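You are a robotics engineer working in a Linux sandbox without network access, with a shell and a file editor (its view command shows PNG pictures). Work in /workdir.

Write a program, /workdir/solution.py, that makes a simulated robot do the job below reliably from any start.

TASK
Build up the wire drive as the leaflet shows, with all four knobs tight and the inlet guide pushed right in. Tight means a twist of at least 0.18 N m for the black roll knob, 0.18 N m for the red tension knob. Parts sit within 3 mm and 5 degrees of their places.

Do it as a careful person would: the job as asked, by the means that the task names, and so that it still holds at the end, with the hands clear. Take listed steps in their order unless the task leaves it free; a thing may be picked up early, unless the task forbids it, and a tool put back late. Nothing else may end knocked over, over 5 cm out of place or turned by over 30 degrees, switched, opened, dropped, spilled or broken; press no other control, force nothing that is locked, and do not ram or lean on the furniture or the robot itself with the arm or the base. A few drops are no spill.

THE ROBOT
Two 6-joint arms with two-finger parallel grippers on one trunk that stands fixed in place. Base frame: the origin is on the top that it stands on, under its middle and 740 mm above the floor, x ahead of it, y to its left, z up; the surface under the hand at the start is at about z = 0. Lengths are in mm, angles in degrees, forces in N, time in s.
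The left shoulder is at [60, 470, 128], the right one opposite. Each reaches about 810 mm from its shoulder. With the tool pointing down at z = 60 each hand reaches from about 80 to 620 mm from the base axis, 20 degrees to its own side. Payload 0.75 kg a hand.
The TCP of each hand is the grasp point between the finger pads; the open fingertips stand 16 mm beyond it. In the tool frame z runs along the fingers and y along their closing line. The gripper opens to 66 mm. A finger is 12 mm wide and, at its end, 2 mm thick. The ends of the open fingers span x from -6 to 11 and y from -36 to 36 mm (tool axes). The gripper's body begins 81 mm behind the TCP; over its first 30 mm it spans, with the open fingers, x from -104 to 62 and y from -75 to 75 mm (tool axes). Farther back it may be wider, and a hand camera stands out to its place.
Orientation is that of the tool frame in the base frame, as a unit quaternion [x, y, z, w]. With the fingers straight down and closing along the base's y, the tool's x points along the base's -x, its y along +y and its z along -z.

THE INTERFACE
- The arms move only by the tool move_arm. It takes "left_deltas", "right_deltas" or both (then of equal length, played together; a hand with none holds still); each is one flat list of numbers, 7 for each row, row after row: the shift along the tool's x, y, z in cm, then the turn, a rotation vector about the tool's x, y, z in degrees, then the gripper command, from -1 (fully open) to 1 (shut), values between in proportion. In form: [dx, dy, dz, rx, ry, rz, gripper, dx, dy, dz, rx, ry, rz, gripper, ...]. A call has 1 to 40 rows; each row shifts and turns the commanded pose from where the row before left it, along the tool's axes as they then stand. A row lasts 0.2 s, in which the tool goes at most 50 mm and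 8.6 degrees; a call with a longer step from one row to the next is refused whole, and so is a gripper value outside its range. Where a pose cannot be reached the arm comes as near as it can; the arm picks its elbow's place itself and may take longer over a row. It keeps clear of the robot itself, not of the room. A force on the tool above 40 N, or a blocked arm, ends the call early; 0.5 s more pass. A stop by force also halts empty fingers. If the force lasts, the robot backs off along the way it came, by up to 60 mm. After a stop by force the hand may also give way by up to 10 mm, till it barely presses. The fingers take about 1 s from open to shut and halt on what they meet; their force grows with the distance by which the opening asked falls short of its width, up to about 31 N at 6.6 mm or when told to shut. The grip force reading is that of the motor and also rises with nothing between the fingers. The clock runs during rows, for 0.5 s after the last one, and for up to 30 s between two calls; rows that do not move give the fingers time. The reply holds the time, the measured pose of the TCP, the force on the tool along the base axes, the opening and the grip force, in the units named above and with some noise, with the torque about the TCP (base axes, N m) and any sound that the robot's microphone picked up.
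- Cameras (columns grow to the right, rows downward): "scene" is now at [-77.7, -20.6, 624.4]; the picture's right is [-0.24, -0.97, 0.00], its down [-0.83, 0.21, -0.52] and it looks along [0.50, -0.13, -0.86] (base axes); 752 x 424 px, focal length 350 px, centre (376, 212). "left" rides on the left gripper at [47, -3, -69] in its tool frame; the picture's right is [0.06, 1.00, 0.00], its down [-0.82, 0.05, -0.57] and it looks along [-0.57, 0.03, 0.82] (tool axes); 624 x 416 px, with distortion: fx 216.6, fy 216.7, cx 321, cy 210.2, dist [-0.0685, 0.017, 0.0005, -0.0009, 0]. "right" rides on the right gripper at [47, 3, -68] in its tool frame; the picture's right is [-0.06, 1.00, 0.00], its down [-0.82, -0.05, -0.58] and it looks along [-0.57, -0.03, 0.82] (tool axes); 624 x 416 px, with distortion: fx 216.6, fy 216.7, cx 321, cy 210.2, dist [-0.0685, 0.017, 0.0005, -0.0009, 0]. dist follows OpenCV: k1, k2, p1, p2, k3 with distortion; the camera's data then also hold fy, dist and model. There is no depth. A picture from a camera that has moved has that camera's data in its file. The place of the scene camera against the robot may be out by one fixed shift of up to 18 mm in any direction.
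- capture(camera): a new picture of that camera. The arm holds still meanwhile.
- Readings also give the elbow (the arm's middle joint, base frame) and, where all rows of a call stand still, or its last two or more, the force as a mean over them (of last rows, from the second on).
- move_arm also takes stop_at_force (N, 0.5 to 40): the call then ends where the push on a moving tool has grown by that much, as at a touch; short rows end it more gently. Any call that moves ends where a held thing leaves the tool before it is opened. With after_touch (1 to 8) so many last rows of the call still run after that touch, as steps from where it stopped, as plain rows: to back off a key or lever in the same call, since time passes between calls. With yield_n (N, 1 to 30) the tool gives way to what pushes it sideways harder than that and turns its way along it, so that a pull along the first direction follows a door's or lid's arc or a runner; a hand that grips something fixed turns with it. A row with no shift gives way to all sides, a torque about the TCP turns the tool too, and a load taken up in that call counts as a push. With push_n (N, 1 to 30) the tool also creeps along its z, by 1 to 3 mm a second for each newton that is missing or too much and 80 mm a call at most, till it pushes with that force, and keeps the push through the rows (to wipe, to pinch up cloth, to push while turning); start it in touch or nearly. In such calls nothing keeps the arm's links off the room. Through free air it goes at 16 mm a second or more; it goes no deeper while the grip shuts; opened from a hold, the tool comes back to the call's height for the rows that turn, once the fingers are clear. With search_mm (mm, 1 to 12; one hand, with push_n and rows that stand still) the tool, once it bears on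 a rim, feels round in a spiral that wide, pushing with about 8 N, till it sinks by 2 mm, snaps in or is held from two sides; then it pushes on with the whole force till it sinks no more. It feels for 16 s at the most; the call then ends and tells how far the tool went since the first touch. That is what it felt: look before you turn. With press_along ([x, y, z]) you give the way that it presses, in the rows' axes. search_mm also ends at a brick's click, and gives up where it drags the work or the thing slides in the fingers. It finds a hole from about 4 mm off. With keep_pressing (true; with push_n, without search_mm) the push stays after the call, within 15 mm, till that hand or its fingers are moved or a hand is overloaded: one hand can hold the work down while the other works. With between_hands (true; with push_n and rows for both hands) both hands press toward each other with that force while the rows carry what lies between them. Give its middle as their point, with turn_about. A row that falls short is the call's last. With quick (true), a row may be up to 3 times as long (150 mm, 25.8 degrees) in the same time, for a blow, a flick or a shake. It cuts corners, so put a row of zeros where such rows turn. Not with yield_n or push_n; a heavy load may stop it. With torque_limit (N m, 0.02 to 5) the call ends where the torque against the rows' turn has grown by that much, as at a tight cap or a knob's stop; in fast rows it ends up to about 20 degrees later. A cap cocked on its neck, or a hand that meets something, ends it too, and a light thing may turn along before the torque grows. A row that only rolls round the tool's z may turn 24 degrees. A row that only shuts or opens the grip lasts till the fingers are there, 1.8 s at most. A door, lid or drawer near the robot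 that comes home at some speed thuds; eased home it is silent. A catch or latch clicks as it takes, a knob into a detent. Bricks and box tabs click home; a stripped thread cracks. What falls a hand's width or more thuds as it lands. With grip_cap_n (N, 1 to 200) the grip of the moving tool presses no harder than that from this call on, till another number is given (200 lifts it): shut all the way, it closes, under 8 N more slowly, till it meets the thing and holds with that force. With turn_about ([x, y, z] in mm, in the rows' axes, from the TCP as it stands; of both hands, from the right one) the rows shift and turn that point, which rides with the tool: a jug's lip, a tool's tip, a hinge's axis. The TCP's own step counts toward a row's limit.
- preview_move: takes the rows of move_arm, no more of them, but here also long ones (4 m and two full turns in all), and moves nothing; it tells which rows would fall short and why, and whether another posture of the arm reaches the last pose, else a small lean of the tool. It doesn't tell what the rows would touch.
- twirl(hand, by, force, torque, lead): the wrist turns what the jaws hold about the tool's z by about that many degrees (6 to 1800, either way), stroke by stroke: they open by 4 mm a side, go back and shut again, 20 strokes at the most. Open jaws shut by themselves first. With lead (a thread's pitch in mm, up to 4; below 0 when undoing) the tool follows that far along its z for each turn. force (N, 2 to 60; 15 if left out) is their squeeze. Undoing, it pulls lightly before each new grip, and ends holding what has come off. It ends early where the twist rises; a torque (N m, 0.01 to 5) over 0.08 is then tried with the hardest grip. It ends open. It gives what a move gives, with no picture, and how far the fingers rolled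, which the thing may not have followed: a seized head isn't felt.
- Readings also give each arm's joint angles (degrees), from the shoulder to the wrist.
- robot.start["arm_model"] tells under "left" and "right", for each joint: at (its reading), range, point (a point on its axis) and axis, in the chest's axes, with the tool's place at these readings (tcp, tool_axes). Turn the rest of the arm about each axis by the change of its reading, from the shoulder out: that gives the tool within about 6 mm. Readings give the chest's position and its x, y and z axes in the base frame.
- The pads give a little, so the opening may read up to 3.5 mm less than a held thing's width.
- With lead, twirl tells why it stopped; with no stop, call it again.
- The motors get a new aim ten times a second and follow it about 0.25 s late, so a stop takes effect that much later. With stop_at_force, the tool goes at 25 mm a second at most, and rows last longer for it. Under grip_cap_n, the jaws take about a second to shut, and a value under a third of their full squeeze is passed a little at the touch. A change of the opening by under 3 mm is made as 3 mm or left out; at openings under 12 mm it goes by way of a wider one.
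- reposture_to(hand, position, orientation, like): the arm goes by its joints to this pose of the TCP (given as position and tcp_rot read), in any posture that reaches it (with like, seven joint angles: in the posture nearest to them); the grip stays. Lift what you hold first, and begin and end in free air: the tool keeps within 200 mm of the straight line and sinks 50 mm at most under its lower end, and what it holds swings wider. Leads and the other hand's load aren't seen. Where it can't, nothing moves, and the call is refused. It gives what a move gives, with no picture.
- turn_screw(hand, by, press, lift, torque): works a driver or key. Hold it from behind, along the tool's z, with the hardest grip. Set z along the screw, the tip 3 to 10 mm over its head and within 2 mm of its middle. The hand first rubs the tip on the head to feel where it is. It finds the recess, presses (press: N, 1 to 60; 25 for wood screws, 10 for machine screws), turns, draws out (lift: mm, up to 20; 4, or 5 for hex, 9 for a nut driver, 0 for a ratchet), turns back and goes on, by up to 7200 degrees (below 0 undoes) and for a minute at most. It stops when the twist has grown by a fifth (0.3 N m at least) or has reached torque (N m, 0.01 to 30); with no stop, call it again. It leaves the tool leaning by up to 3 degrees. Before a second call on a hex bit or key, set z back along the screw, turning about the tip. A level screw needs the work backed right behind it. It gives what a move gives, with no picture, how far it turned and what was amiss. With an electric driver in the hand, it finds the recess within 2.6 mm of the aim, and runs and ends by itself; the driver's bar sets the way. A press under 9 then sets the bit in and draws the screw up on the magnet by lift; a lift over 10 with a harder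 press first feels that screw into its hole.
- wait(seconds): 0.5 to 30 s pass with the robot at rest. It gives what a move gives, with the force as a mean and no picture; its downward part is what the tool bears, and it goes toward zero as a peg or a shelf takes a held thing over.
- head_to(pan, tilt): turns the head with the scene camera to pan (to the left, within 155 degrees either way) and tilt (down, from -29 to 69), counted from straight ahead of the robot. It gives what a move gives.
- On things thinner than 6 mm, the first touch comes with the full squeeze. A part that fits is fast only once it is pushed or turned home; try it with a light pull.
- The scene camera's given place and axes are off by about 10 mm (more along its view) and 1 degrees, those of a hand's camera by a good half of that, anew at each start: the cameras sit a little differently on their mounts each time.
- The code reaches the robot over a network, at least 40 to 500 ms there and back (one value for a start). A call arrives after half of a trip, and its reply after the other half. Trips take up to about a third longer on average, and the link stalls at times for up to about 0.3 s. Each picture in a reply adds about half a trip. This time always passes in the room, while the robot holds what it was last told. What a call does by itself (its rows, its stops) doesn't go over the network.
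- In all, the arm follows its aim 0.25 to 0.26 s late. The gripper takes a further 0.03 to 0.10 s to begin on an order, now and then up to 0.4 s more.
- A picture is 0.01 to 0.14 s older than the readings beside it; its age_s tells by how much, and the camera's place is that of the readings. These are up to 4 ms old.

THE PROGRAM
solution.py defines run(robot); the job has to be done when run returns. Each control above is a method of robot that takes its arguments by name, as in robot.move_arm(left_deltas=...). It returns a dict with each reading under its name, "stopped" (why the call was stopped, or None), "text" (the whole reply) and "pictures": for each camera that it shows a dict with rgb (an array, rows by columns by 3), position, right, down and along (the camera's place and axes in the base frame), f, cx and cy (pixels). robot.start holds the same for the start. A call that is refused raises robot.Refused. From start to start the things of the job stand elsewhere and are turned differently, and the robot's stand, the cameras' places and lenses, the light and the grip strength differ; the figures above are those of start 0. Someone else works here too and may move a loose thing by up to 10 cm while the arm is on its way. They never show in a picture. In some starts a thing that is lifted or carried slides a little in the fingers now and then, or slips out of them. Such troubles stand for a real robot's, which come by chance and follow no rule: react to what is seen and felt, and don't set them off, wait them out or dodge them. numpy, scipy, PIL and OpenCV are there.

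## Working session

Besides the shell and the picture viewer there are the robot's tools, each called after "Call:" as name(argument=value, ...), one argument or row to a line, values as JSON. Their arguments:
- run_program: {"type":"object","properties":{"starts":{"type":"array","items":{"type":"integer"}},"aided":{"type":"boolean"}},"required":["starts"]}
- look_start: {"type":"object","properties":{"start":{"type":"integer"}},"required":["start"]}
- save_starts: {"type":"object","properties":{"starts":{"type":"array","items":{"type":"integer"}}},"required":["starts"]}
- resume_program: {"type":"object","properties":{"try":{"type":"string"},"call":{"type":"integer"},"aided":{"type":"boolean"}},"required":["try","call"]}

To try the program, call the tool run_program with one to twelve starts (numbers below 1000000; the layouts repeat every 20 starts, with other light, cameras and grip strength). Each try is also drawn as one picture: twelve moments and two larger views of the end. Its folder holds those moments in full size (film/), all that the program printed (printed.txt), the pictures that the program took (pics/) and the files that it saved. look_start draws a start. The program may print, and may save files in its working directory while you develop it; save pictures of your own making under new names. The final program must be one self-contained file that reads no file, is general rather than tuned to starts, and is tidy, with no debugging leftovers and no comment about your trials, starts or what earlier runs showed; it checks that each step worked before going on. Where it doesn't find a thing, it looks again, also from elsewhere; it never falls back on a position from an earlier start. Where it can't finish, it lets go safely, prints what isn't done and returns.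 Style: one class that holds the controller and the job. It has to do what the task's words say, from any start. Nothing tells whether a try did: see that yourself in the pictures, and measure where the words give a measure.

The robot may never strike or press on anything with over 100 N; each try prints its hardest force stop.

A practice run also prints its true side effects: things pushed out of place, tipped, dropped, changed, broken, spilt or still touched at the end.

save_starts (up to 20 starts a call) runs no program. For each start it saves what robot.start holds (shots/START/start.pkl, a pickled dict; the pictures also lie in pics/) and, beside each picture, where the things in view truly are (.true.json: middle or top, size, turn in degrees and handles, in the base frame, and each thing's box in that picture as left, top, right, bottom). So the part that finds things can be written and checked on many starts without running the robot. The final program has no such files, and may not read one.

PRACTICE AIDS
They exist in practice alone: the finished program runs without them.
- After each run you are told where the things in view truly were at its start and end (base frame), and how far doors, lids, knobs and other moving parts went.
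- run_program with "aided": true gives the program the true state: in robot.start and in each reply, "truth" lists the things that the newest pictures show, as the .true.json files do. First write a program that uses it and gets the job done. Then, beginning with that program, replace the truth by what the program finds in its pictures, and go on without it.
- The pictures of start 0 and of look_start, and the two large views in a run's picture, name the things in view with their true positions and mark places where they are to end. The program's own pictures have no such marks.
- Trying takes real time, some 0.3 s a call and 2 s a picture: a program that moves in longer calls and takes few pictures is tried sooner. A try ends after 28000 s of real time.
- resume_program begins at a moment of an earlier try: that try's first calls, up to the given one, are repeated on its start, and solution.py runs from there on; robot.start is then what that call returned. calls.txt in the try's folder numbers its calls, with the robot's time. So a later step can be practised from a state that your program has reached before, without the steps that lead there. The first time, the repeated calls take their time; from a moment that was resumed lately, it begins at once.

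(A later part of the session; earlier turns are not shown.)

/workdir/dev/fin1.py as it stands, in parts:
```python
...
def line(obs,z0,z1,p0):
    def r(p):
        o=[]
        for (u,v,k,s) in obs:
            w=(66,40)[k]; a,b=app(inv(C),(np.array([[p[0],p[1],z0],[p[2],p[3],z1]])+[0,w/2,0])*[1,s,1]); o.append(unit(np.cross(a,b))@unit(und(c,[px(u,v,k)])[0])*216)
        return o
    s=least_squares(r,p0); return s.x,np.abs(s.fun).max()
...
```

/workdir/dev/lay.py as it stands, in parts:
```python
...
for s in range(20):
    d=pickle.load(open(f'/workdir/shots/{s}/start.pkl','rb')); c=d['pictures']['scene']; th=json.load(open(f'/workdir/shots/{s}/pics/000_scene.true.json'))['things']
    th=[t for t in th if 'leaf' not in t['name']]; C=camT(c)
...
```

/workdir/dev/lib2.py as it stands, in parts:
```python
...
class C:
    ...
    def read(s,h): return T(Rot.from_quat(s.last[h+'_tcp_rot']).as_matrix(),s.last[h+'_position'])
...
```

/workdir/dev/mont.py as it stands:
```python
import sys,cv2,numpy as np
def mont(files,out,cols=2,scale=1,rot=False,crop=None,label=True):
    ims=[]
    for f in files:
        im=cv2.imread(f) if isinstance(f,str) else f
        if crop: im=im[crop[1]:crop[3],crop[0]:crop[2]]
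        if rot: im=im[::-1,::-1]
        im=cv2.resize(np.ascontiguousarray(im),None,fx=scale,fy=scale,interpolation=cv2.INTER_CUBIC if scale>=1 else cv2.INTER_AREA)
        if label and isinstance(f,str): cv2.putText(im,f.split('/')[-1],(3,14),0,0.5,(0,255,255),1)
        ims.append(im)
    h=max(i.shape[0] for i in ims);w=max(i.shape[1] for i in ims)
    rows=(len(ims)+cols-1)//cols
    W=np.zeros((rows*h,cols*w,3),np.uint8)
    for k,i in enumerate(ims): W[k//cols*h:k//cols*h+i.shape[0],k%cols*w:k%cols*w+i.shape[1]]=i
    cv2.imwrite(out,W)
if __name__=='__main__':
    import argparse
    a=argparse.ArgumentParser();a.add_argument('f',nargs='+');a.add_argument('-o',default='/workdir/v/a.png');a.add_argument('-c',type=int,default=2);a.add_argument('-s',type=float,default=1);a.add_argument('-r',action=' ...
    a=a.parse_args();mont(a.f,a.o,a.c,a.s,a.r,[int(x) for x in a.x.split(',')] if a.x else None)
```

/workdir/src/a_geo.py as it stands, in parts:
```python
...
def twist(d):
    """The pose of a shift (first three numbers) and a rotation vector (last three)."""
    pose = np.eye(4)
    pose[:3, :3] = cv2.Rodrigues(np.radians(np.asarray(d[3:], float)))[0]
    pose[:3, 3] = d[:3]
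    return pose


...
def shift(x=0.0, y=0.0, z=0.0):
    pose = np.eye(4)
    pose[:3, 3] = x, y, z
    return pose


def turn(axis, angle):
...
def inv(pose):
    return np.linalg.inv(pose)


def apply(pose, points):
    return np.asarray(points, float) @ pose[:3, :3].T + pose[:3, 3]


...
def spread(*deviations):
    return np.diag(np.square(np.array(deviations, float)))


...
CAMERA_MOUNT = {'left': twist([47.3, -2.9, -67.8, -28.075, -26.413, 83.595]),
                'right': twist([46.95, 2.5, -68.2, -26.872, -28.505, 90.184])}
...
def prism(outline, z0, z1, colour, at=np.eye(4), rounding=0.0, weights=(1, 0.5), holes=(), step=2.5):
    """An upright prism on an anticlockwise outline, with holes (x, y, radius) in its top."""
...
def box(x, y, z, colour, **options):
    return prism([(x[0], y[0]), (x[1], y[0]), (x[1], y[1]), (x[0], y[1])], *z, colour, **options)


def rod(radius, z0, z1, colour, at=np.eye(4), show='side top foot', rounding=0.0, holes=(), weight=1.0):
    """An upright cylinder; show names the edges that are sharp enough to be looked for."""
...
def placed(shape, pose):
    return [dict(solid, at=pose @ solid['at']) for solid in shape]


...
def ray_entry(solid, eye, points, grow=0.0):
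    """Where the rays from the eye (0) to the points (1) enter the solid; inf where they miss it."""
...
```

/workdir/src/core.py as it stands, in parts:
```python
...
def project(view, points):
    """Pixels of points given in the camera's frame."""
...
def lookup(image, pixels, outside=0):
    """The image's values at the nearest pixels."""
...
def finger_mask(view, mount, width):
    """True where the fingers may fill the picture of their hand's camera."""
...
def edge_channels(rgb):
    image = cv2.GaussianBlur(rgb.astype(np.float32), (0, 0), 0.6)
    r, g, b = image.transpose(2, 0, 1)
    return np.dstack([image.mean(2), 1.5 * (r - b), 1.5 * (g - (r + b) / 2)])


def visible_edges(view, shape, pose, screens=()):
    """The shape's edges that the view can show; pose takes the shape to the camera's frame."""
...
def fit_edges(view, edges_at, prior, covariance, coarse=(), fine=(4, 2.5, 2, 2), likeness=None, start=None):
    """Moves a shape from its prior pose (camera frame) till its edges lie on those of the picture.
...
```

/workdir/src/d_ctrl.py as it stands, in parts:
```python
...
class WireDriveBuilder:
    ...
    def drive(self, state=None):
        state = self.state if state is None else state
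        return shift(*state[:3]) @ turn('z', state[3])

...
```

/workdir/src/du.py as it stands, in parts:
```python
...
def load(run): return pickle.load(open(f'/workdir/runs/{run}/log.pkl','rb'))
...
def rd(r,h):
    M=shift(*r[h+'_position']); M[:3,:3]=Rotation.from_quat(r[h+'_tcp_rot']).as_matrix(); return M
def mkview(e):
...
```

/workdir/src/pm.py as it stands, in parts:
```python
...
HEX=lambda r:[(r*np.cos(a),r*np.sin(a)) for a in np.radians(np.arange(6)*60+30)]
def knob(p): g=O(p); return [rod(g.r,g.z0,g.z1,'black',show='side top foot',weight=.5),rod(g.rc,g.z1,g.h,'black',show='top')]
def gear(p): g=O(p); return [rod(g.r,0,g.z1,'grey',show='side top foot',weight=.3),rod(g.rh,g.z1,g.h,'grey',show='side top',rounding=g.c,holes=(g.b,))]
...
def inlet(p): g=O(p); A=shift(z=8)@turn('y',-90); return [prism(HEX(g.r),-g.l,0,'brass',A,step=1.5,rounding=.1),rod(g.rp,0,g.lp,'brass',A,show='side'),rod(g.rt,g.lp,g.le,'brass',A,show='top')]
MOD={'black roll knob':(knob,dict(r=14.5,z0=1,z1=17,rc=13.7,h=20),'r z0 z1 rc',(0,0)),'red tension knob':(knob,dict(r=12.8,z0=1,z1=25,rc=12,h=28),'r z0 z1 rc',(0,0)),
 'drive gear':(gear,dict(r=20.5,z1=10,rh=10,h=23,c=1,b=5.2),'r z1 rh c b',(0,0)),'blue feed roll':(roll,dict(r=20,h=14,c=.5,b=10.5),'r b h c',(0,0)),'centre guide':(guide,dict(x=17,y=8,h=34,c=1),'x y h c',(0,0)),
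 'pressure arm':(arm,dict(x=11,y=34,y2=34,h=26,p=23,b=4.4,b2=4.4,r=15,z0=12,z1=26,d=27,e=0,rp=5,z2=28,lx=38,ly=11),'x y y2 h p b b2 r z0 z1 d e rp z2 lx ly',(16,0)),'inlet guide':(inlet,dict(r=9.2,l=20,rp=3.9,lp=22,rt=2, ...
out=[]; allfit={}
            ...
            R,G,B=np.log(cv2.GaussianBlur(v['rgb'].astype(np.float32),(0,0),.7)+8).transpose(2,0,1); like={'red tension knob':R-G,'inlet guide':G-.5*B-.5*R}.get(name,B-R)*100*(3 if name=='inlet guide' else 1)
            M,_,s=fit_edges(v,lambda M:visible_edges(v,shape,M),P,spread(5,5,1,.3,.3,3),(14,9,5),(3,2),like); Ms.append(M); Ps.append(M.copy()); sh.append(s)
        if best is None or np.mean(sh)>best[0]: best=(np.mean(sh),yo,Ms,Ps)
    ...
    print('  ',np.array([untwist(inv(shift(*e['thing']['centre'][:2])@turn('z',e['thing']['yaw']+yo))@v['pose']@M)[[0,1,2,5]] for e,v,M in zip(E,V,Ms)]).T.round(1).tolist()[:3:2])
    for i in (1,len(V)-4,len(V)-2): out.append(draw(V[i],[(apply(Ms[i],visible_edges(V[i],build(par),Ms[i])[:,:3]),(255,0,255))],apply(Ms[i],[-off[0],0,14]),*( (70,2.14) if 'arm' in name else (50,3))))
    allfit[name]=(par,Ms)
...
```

View /workdir/v/a.png

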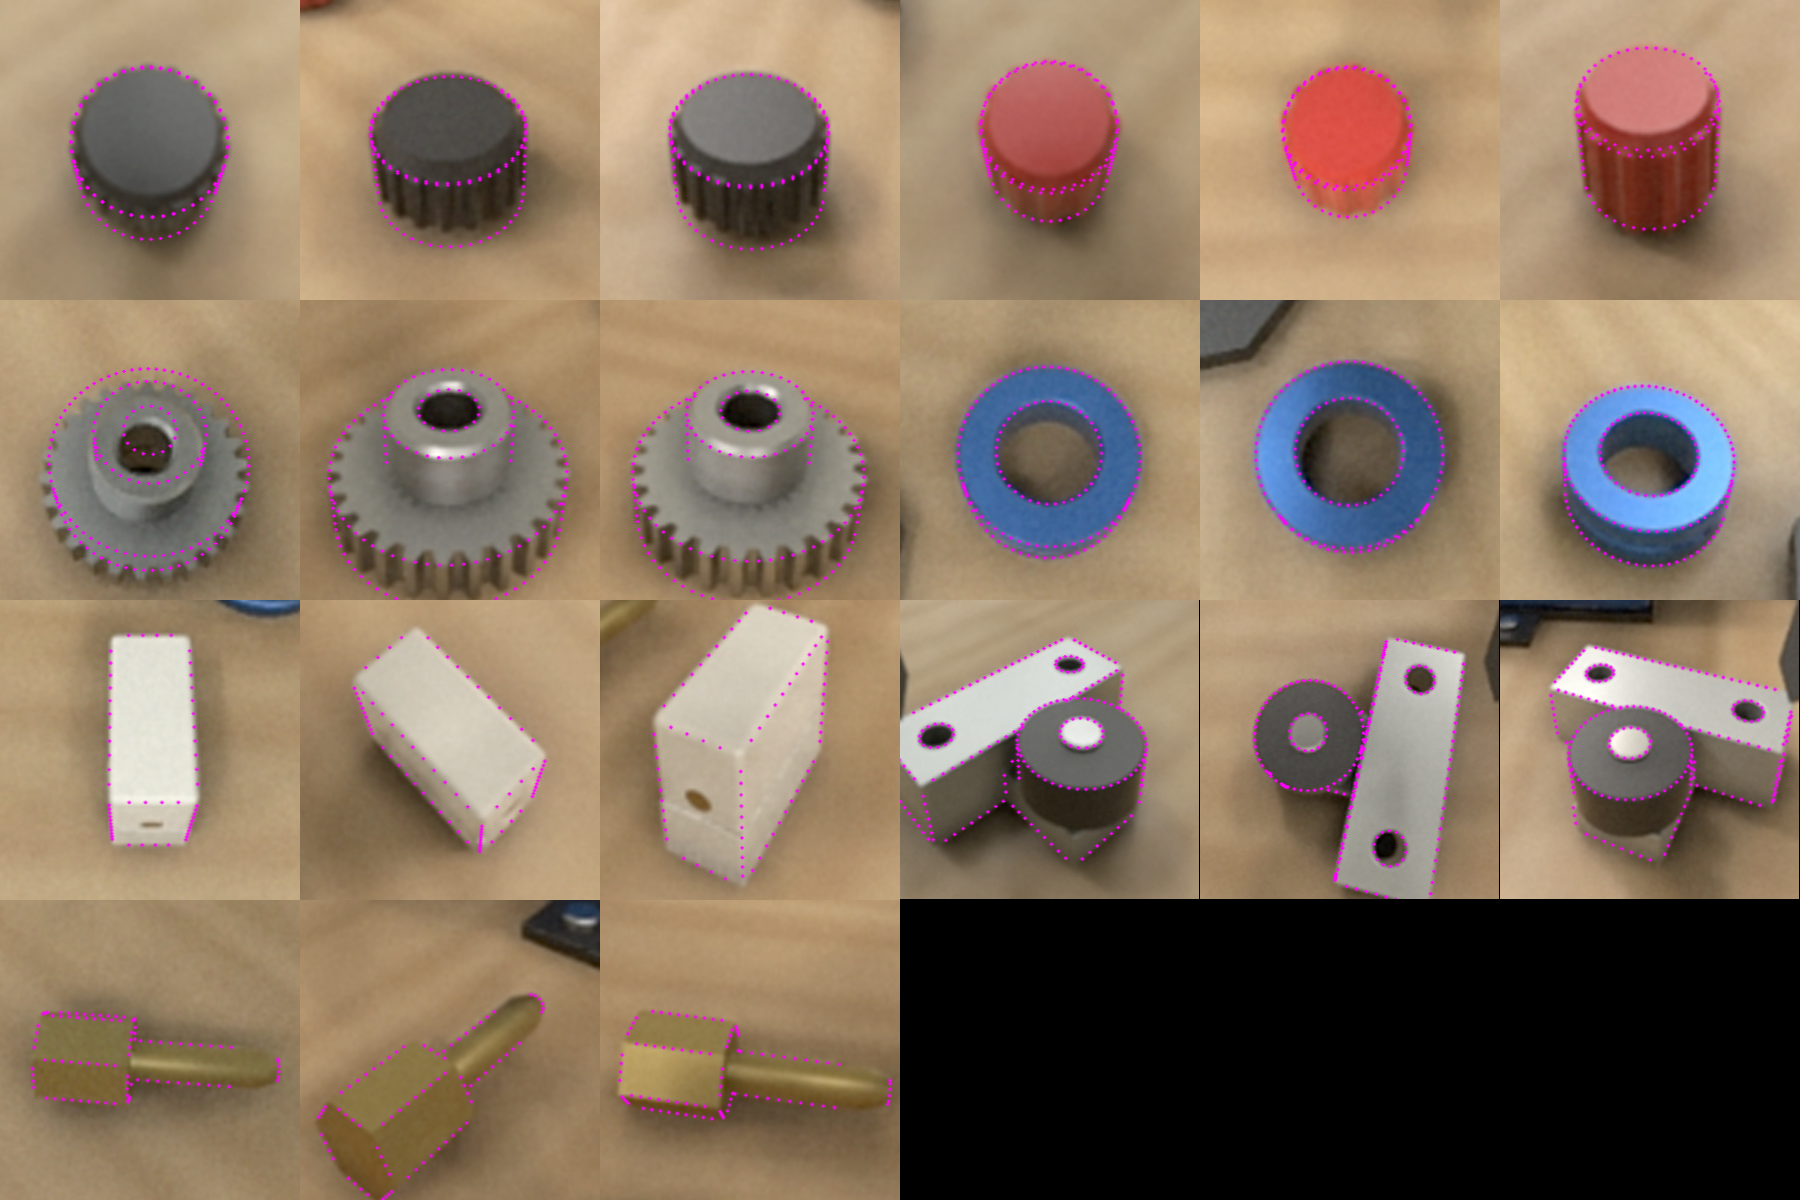

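```bash
cd /workdir/src; python - <<'E'
s=open('pm.py').read()
s=s.replace("dict(r=14.5,z0=1,z1=17,rc=13.7,h=20)","dict(r=14.5,z0=7,z1=16.5,rc=12.5,h=20)").replace("dict(r=12.8,z0=1,z1=25,rc=12,h=28)","dict(r=12.8,z0=7,z1=24.5,rc=11,h=28)")
s=s.replace("rod(g.r,g.z0,g.z1,'black',show='side top foot',weight=.5)","rod(g.r,g.z0,g.z1,'black',show='side top foot',weight=.3)")
s=s.replace("dict(r=20.5,z1=10,rh=10,h=23,c=1,b=5.2),'r z1 rh c b'","dict(r=20.5,z1=11,rh=11,h=23,c=1,b=5.2),'r z1 rh c b'")
s=s.replace("dict(r=20,h=14,c=.5,b=10.5),'r b h c'","dict(r=20,h=14,c=.3,b=11.4),'r b h'")
s=s.replace("M,_,s=fit_edges(v,lambda M:visible_edges(v,shape,M),P,spread(5,5,1,.3,.3,3),(14,9,5),(3,2),like)","M,_,s=max((fit_edges(v,lambda M:visible_edges(v,shape,M),P@shift(z=-1),spread(5,5,.7,.3,.3,3),(10,5) if a==b==0 else (4,),(3,2),like,P@shift(a,b,-1)) for a in(-4,0,4) for b in(-4,0,4)),key=lambda r:r[2])")
s=s.replace("for i in (1,len(V)-4,len(V)-2)","for i in (0,1,3,len(V)-4,len(V)-2,len(V)-1)")
open('pm.py','w').write(s)
E
python pm.py 'black roll knob' 'red tension knob' 'drive gear' 'blue feed roll'
```

```text
black roll knob yaw+ 0 0.61
inl 0.668 med 0.487 {'r': 14.18, 'z0': 8.2, 'z1': 19.31, 'rc': 14.14, 'h': 20.0}
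   [[-2.7, -1.2, -4.5, -1.2, 0.0, -3.0, -1.7, -1.4, -3.3, -2.9, -0.2, -3.1, -0.7, -3.4], [-1.0, -1.2, -0.9, -1.4, -1.2, -1.3, -0.8, -0.8, -0.8, -1.0, -0.6, -0.6, -0.9, -1.2]]
red tension knob yaw+ 0 0.68
inl 0.683 med 0.462 {'r': 13.04, 'z0': 5.25, 'z1': 23.74, 'rc': 11.28, 'h': 28.0}
   [[4.6, 4.6, 4.7, 4.5, 4.6, 4.6, 4.8, 3.6, 3.9, 3.7, 3.9, 3.8, 4.3], [-0.8, -0.8, -0.8, -0.6, -1.3, -1.0, -0.4, -0.8, -0.7, -0.9, -1.2, -1.0, -0.5]]
drive gear yaw+ 0 0.69
inl 0.734 med 0.364 {'r': 20.92, 'z1': 10.75, 'rh': 10.78, 'h': 23.0, 'c': 0.12, 'b': 5.13}
   [[4.6, 3.8, 4.6, 3.3, 4.7, 4.6, 4.0, 3.8, -1.4, -1.8, -1.9, -2.5, -1.4, -1.8, -1.5, -2.3], [-1.4, -1.0, -1.1, -0.5, -1.5, -1.5, -1.6, -0.7, -1.0, -1.2, -0.6, -0.5, -1.5, -1.3, -1.5, -0.7]]
blue feed roll yaw+ 0 0.86
inl 0.912 med 0.185 {'r': 19.87, 'h': 13.47, 'c': 0.3, 'b': 11.46}
   [[-5.1, -4.9, -5.3, -5.0, -3.9, -6.0, -2.9], [-2.6, -2.3, -2.3, -2.5, -2.9, -2.5, -1.4]]
```

View /workdir/v/a.png

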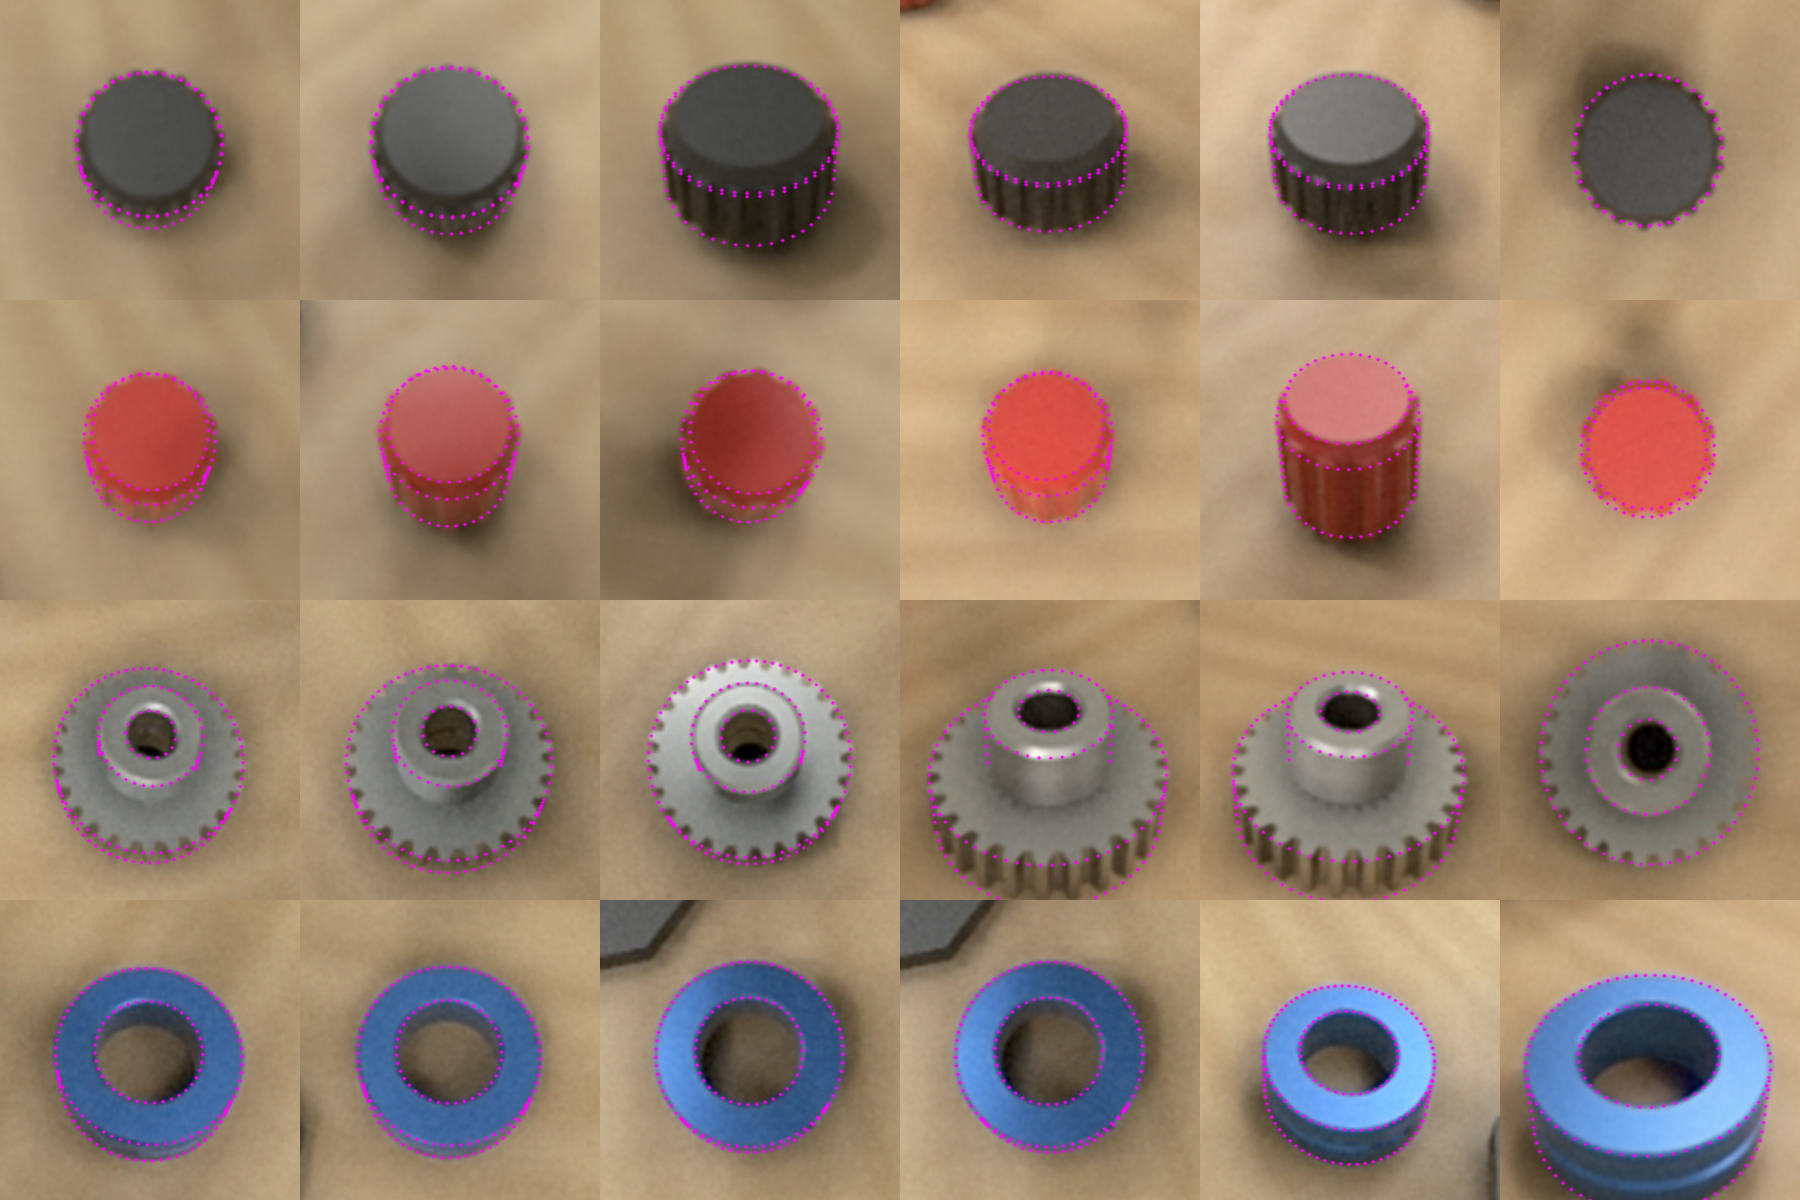

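Call:
save_starts(
  starts=[20,21,22,23,24,25,26,27,28,29,30,31,32,33,34,35,36,37,38,39],
)

```text
shots/20: start.pkl, pics/000_scene.true.json, pics/000_right.true.json, pics/000_left.true.json
shots/21: start.pkl, pics/000_scene.true.json, pics/000_right.true.json, pics/000_left.true.json
shots/22: start.pkl, pics/000_scene.true.json, pics/000_right.true.json, pics/000_left.true.json
shots/23: start.pkl, pics/000_scene.true.json, pics/000_right.true.json, pics/000_left.true.json
shots/24: start.pkl, pics/000_scene.true.json, pics/000_right.true.json, pics/000_left.true.json
shots/25: start.pkl, pics/000_scene.true.json, pics/000_right.true.json, pics/000_left.true.json
shots/26: start.pkl, pics/000_scene.true.json, pics/000_right.true.json, pics/000_left.true.json
shots/27: start.pkl, pics/000_scene.true.json, pics/000_right.true.json, pics/000_left.true.json
shots/28: start.pkl, pics/000_scene.true.json, pics/000_right.true.json, pics/000_left.true.json
shots/29: start.pkl, pics/000_scene.true.json, pics/000_right.true.json, pics/000_left.true.json
shots/30: start.pkl, pics/000_scene.true.json, pics/000_right.true.json, pics/000_left.true.json
shots/31: start.pkl, pics/000_scene.true.json, pics/000_right.true.json, pics/000_left.true.json
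shots/32: start.pkl, pics/000_scene.true.json, pics/000_right.true.json, pics/000_left.true.json
shots/33: start.pkl, pics/000_scene.true.json, pics/000_right.true.json, pics/000_left.true.json
shots/34: start.pkl, pics/000_scene.true.json, pics/000_right.true.json, pics/000_left.true.json
shots/35: start.pkl, pics/000_scene.true.json, pics/000_right.true.json, pics/000_left.true.json
shots/36: start.pkl, pics/000_scene.true.json, pics/000_right.true.json, pics/000_left.true.json
shots/37: start.pkl, pics/000_scene.true.json, pics/000_right.true.json, pics/000_left.true.json
shots/38: start.pkl, pics/000_scene.true.json, pics/000_right.true.json, pics/000_left.true.json
shots/39: start.pkl, pics/000_scene.true.json, pics/000_right.true.json, pics/000_left.true.json
```

Call:
save_starts(
  starts=[40,41,42,43,44,45,46,47,48,49,50,51,52,53,54,55,56,57,58,59],
)

```text
shots/40: start.pkl, pics/000_scene.true.json, pics/000_right.true.json, pics/000_left.true.json
shots/41: start.pkl, pics/000_scene.true.json, pics/000_right.true.json, pics/000_left.true.json
shots/42: start.pkl, pics/000_scene.true.json, pics/000_right.true.json, pics/000_left.true.json
shots/43: start.pkl, pics/000_scene.true.json, pics/000_right.true.json, pics/000_left.true.json
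shots/44: start.pkl, pics/000_scene.true.json, pics/000_right.true.json, pics/000_left.true.json
shots/45: start.pkl, pics/000_scene.true.json, pics/000_right.true.json, pics/000_left.true.json
shots/46: start.pkl, pics/000_scene.true.json, pics/000_right.true.json, pics/000_left.true.json
shots/47: start.pkl, pics/000_scene.true.json, pics/000_right.true.json, pics/000_left.true.json
shots/48: start.pkl, pics/000_scene.true.json, pics/000_right.true.json, pics/000_left.true.json
shots/49: start.pkl, pics/000_scene.true.json, pics/000_right.true.json, pics/000_left.true.json
shots/50: start.pkl, pics/000_scene.true.json, pics/000_right.true.json, pics/000_left.true.json
shots/51: start.pkl, pics/000_scene.true.json, pics/000_right.true.json, pics/000_left.true.json
shots/52: start.pkl, pics/000_scene.true.json, pics/000_right.true.json, pics/000_left.true.json
shots/53: start.pkl, pics/000_scene.true.json, pics/000_right.true.json, pics/000_left.true.json
shots/54: start.pkl, pics/000_scene.true.json, pics/000_right.true.json, pics/000_left.true.json
shots/55: start.pkl, pics/000_scene.true.json, pics/000_right.true.json, pics/000_left.true.json
shots/56: start.pkl, pics/000_scene.true.json, pics/000_right.true.json, pics/000_left.true.json
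shots/57: start.pkl, pics/000_scene.true.json, pics/000_right.true.json, pics/000_left.true.json
shots/58: start.pkl, pics/000_scene.true.json, pics/000_right.true.json, pics/000_left.true.json
shots/59: start.pkl, pics/000_scene.true.json, pics/000_right.true.json, pics/000_left.true.json
```

```bash
cd /workdir/src; cat > t.py <<'E'
from du import *
for s in (1,21,41,7,27,47):
    print(s,[(t['name'][:5],*map(int,t['centre'][:2]),int(t['yaw'])) for t in json.load(open(f'/workdir/shots/{s}/pics/000_scene.true.json'))['things']])
mont([f'/workdir/shots/{s}/pics/000_scene.png' for s in range(20,60,2)],'/workdir/v/a.png',cols=4,scale=.62)
E
python t.py
```

```text
1 [('centr', 122, 147, 84), ('inlet', 271, 155, 75), ('drive', 430, 232, 82), ('blue ', 438, -135, 7), ('press', 573, -322, -5), ('drive', 442, 347, 94), ('blue ', 357, 276, 7), ('press', 145, -169, -109), ('black', 241, -92, -90), ('red t', 284, -243, -93), ('black', 356, -183, -116), ('red t', 382, -237, -147), ('wire ', 604, 3, -88)]
21 [('centr', 122, 147, 84), ('inlet', 271, 155, 75), ('drive', 430, 232, 82), ('blue ', 438, -135, 7), ('press', 573, -322, -5), ('drive', 442, 347, 94), ('blue ', 357, 276, 7), ('press', 145, -169, -109), ('black', 241, -92, -90), ('red t', 284, -243, -93), ('black', 356, -183, -116), ('red t', 382, -237, -147), ('wire ', 604, 3, -88)]
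41 [('centr', 122, 147, 84), ('inlet', 271, 155, 75), ('drive', 430, 232, 82), ('blue ', 438, -135, 7), ('press', 573, -322, -5), ('drive', 442, 347, 94), ('blue ', 357, 276, 7), ('press', 145, -169, -109), ('black', 241, -92, -90), ('red t', 284, -243, -93), ('black', 356, -183, -116), ('red t', 382, -237, -147), ('wire ', 604, 3, -88)]
7 [('centr', 313, 94, 127), ('inlet', 318, 159, 68), ('drive', 455, 58, -74), ('blue ', 180, -63, -103), ('press', 512, -400, -73), ('drive', 414, 183, 40), ('blue ', 149, 124, 99), ('press', 494, -37, -90), ('black', 466, -244, -65), ('red t', 185, -139, 110), ('black', 342, -272, 98), ('red t', 166, -358, 81), ('wire ', 659, -15, -90)]
27 [('centr', 313, 93, 127), ('inlet', 318, 159, 68), ('drive', 455, 58, -74), ('blue ', 180, -63, -103), ('press', 512, -400, -73), ('drive', 414, 183, 40), ('blue ', 149, 124, 99), ('press', 494, -37, -90), ('black', 466, -244, -65), ('red t', 185, -140, 110), ('black', 342, -272, 98), ('red t', 166, -358, 81), ('wire ', 659, -16, -90)]
47 [('centr', 313, 94, 127), ('inlet', 318, 159, 68), ('drive', 455, 58, -74), ('blue ', 180, -63, -103), ('press', 512, -400, -73), ('drive', 414, 183, 40), ('blue ', 149, 124, 99), ('press', 494, -37, -90), ('black', 466, -244, -65), ('red t', 185, -139, 110), ('black', 342, -272, 98), ('red t', 166, -358, 81), ('wire ', 659, -15, -90)]
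```

View /workdir/v/a.png

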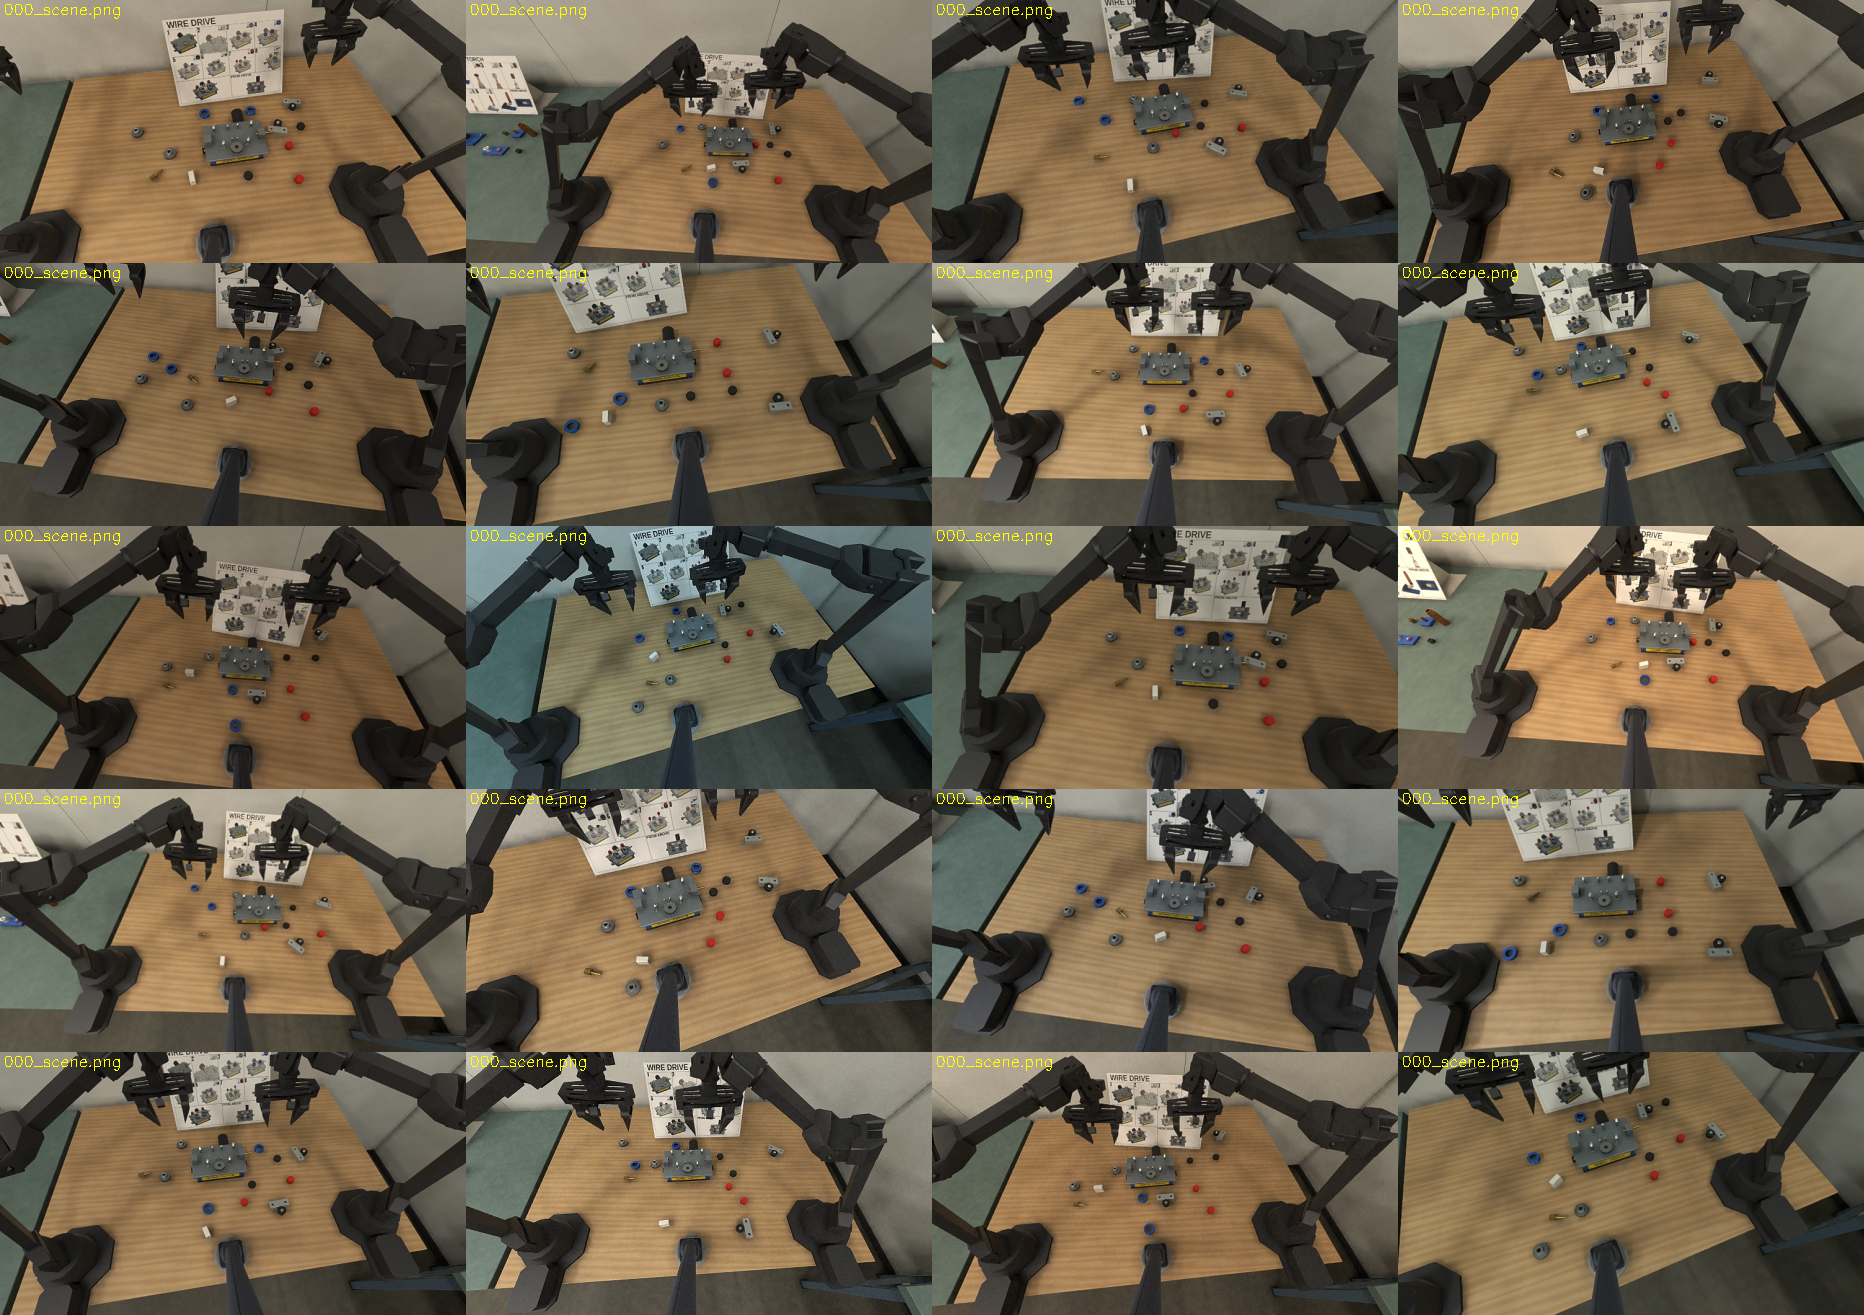

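```bash
cd /workdir/src; cat > b_models.py <<'E'
# ---------------------------------------------------------------- the drive and its parts
#
# The drive's frame lies on the table under the two dowels, x toward the motor and y along the wire.
# A part's frame lies in the plane on which it stands, turned as it is to sit on the drive.

ALONG_X, ALONG_Y = turn('y', 90), turn('x', -90)
PLATE = box((-65, 70), (-100, 100), (40, 50), 'grey', rounding=2.7, weights=(1, 0), step=3)
BLOCKS = [box((-13, 13), (-11, 11), (47, 81), 'grey', at=shift(0, y), rounding=0.8, step=3) for y in (87, -87)]
DRIVE = [PLATE, *BLOCKS,
         rod(21, 50, 63, 'grey', shift(-35), show=''),
         rod(3.9, -125, -69, 'brass', shift(z=69) @ ALONG_Y, show='side'),
         box((-60, 65), (-92, 92), (0, 41), 'blue', weights=(0, 0)),
         box((-12, 12), (-114, 114), (0, 7), 'black', weights=(0, 0)),
         rod(22, 60, 130, 'black', shift(0, -20, 22) @ ALONG_X, show='')]
for sign in (1, -1):
    DRIVE += [rod(8.9, 50, 52, 'grey', shift(-20.5, 40 * sign), show='top', weight=0.6),
              rod(4.9, 52, 74, 'grey', shift(-20.5, 40 * sign), show='side'),
              rod(4, 74, 84, 'grey', shift(-20.5, 40 * sign), show='side'),
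              rod(2.4, 50, 60.5, 'grey', shift(0, 9 * sign), show='side foot'),
              rod(3.9, 50, 73.5, 'grey', shift(44, 17 * sign), show='side foot'),
              rod(3.9, 50, 81, 'grey', shift(44, 63 * sign), show='side foot')]

LYING = shift(z=8) @ turn('x', 90)
HEXAGON = [(9.15 * np.cos(a), 9.15 * np.sin(a)) for a in np.arange(6) * np.pi / 3]
SHAPES = {
    'centre guide': [box((-7.9, 7.9), (-16.9, 16.9), (0, 33.9), 'white', rounding=0.7, step=2)],
    'gear': [rod(20.9, 0, 10.9, 'grey', weight=0.3), rod(10.8, 10.9, 23, 'grey', show='side top', holes=[5.1])],
    'feed roll': [rod(19.9, 0, 13.7, 'blue', rounding=0.3, holes=[11.45])],
    'black knob': [rod(14.4, 5.3, 16, 'black', weight=0.4), rod(13.2, 16, 20, 'black', show='top'),
                   rod(9, 0, 5.3, 'black', show='')],
    'pressure arm': [box((-11.9, 11.9), (-33.9, 33.9), (0, 22), 'light', rounding=0.4,
                         holes=[(0, 23, 4.2), (0, -23, 4.2)]),
                     rod(14.9, 12.5, 25.7, 'black', shift(-27.3), show='side top', rounding=0.5),
                     rod(5, 25.7, 27.5, 'light', shift(-27.3), show='top'),
                     box((-37.6, -11.9), (-11.8, 11.8), (0, 12.5), 'light', weights=(0.4, 0))],
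    'red knob': [rod(13, 5.3, 23.8, 'red', weight=0.4), rod(11.3, 23.8, 28, 'red', show='top'),
                 rod(9, 0, 5.3, 'red', show='')],
    'inlet guide': [prism(HEXAGON, -18, 0, 'brass', LYING, rounding=0.1, step=1.5),
                    rod(3.8, 0, 23, 'brass', LYING, show='side'), rod(2.1, 23, 28.8, 'brass', LYING, show='top')],
}

# The fingers' edges in the tool frame, for the finger on the +y side of a shut gripper.
FINGER_EDGES = [((5, 0, 16.56), (0, 0, 16.44), (0, -1, 1)),
                ((-3.81, 0.57, 10), (-18.32, 4.62, -30), (-1, -1, 0)),
                ((9.34, 3.84, 12), (14.1, 14.43, -12), (1, 0.3, 0))]
FINGER_OUTLINE = [(8.4, 0, 16.6), (8.4, 1.9, 16.6), (14.1, 14.4, -12), (14.1, 40, -12), (14.1, 90, -12),
                  (-30, 70, -60), (-31, 8.1, -65), (-18.3, 4.6, -30), (-1.5, 0, 16.5)]


E
cat >> du.py <<'E'
KIND={'centre guide':('centre guide',90,(0,0)),'drive gear':('gear',0,(0,0)),'blue feed roll':('feed roll',0,(0,0)),'black roll knob':('black knob',0,(0,0)),'red tension knob':('red knob',0,(0,0)),'pressure arm':('pressure arm',90,(15,0)),'inlet guide':('inlet guide',-90,(0,5.5))}
def truepose(t): k,y,o=KIND[t['name']]; return k,shift(*t['centre'][:2])@turn('z',t['yaw']+y)@shift(*o)
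def rays(v,px):
    K=np.array([[v['f'],0,v['cx']],[0,v.get('fy',v['f']),v['cy']],[0,0,1]]); u=cv2.undistortPoints(np.asarray(px,float)[:,None],K,np.array(v.get('dist',np.zeros(5)),float))[:,0]; return np.c_[u,np.ones(len(u))]
def shot(s,cam):
    from scipy.optimize import least_squares
    d=pickle.load(open(f'/workdir/shots/{s}/start.pkl','rb')); v=dict(d['pictures'][cam]); C=shift(*v['position']); C[:3,:3]=Rotation.from_matrix(np.transpose([v['right'],v['down'],v['along']])).as_matrix()
    th=[t for t in json.load(open(f'/workdir/shots/{s}/pics/000_{cam}.true.json'))['things'] if t['name'] in KIND]; H,W=v['rgb'].shape[:2]
    th=[t for t in th if t['box'][0]>3 and t['box'][1]>3 and t['box'][2]<W-3 and t['box'][3]<H-3]; v['nominal']=C
    if len(th)<4: return None,None
    pts=[np.vstack([apply(truepose(t)[1]@so['at'],so['marks'][:,:3]) for so in SHAPES[truepose(t)[0]]]) for t in th]
    def res(y):
        A=inv(C@twist(y)); r=[]
        for t,p in zip(th,pts): u=project(v,apply(A,p)); r+=list((u.min(0)+u.max(0))/2-(np.add(t['box'][:2],t['box'][2:])/2-.5))
        return np.r_[r,y/([15]*3+[3]*3)]
    r=least_squares(res,np.zeros(6),loss='soft_l1'); v['pose']=C@twist(r.x); v['edges']=edge_channels(v['rgb'])
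    v['free']=np.ones((H,W),bool) if cam=='scene' else ~finger_mask(v,CAMERA_MOUNT[cam]@shift(z=5),62); v['res']=np.median(abs(r.fun[:-6]))
    return v,th
E
cat > col.py <<'E'
from du import *
S={}; WM=[]
def add(v,th):
    xs,ys=np.meshgrid(np.arange(100,520,6.),np.arange(-380,380,6.)); px=project(v,apply(inv(v['pose']),np.c_[xs.ravel(),ys.ravel(),0*xs.ravel()])); ok=lookup(v['free'],px)
    if ok.sum()<200: return
    L=np.log(cv2.GaussianBlur(v['rgb'].astype(np.float32),(0,0),.7)+6); F=np.dstack([L[...,0]-L[...,2],L[...,1]-(L[...,0]+L[...,2])/2,L.mean(2)]); w=lookup(F,px)[ok]
    w0=np.median(w[w[:,0]>np.percentile(w[:,0],40)],0); w0=np.median(w[abs(w[:,0]-w0[0])<.2],0); WM.append(w0); F=F-w0; S.setdefault('table',[]).append((w-w0)[::20])
    for t in th:
        k,P=truepose(t); sh=placed(SHAPES[k],inv(v['pose'])@P); b=t['box']; u,vv=np.meshgrid(np.arange(b[0]-4,b[2]+4).clip(0,F.shape[1]-1),np.arange(b[1]-4,b[3]+4).clip(0,F.shape[0]-1)); R=rays(v,np.c_[u.ravel(),vv.ravel()])
        D=np.array([ray_entry(so,np.zeros(3),R) for so in sh]); col=np.where(np.isfinite(D.min(0)),np.array([so['colour'] for so in sh])[D.argmin(0)],'').reshape(u.shape)
        for c in set(col.ravel()):
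            m=(cv2.erode((col==c).astype(np.uint8),np.ones((3,3)))>0)&v['free'][vv,u]; x=F[vv,u][m]
            if len(x): S.setdefault(c or 'around',[]).append(x[np.random.randint(len(x),size=30)])
for s in range(60):
    for cam in ('scene','left','right'):
        v,th=shot(s,cam)
        if v is not None and v['res']<1: add(v,th)
S={k:np.vstack(x) for k,x in S.items()}; pickle.dump(S,open('/tmp/col.pkl','wb')); WM=np.array(WM); print(len(WM),np.percentile(WM,[0,5,50,95,100],axis=0).T)
for k,x in S.items(): print(k,len(x),*np.percentile(x,[5,25,50,75,95],axis=0).T)
ims=[]
for k,x in S.items():
    im=np.full((480,440,3),255,np.uint8)
    for i,(a,sc) in enumerate(((1,250),(2,80))):
        o=120+240*i; cv2.line(im,(0,o),(440,o),(200,200,200)); cv2.line(im,(240,0),(240,480),(200,200,200))
        for p in x[:5000]: im[int(np.clip(o-p[a]*sc*(.6 if a==1 else .8),o-119,o+119)),int(np.clip(240+p[0]*120,0,439))]=0
    cv2.putText(im,k,(5,15),0,.6,(0,0,255)); ims.append(im)
mont(ims,'/workdir/v/a.png',cols=4)
E
python col.py
```

```text
Traceback (most recent call last):
  File "/workdir/src/col.py", line 16, in <module>
    v,th=shot(s,cam)
         ~~~~^^^^^^^
  File "/workdir/src/du.py", line 55, in shot
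    th=[t for t in th if t['box'][0]>3 and t['box'][1]>3 and t['box'][2]<W-3 and t['box'][3]<H-3]; v['nominal']=C
                         ~^^^^^^^
KeyError: 'box'
```

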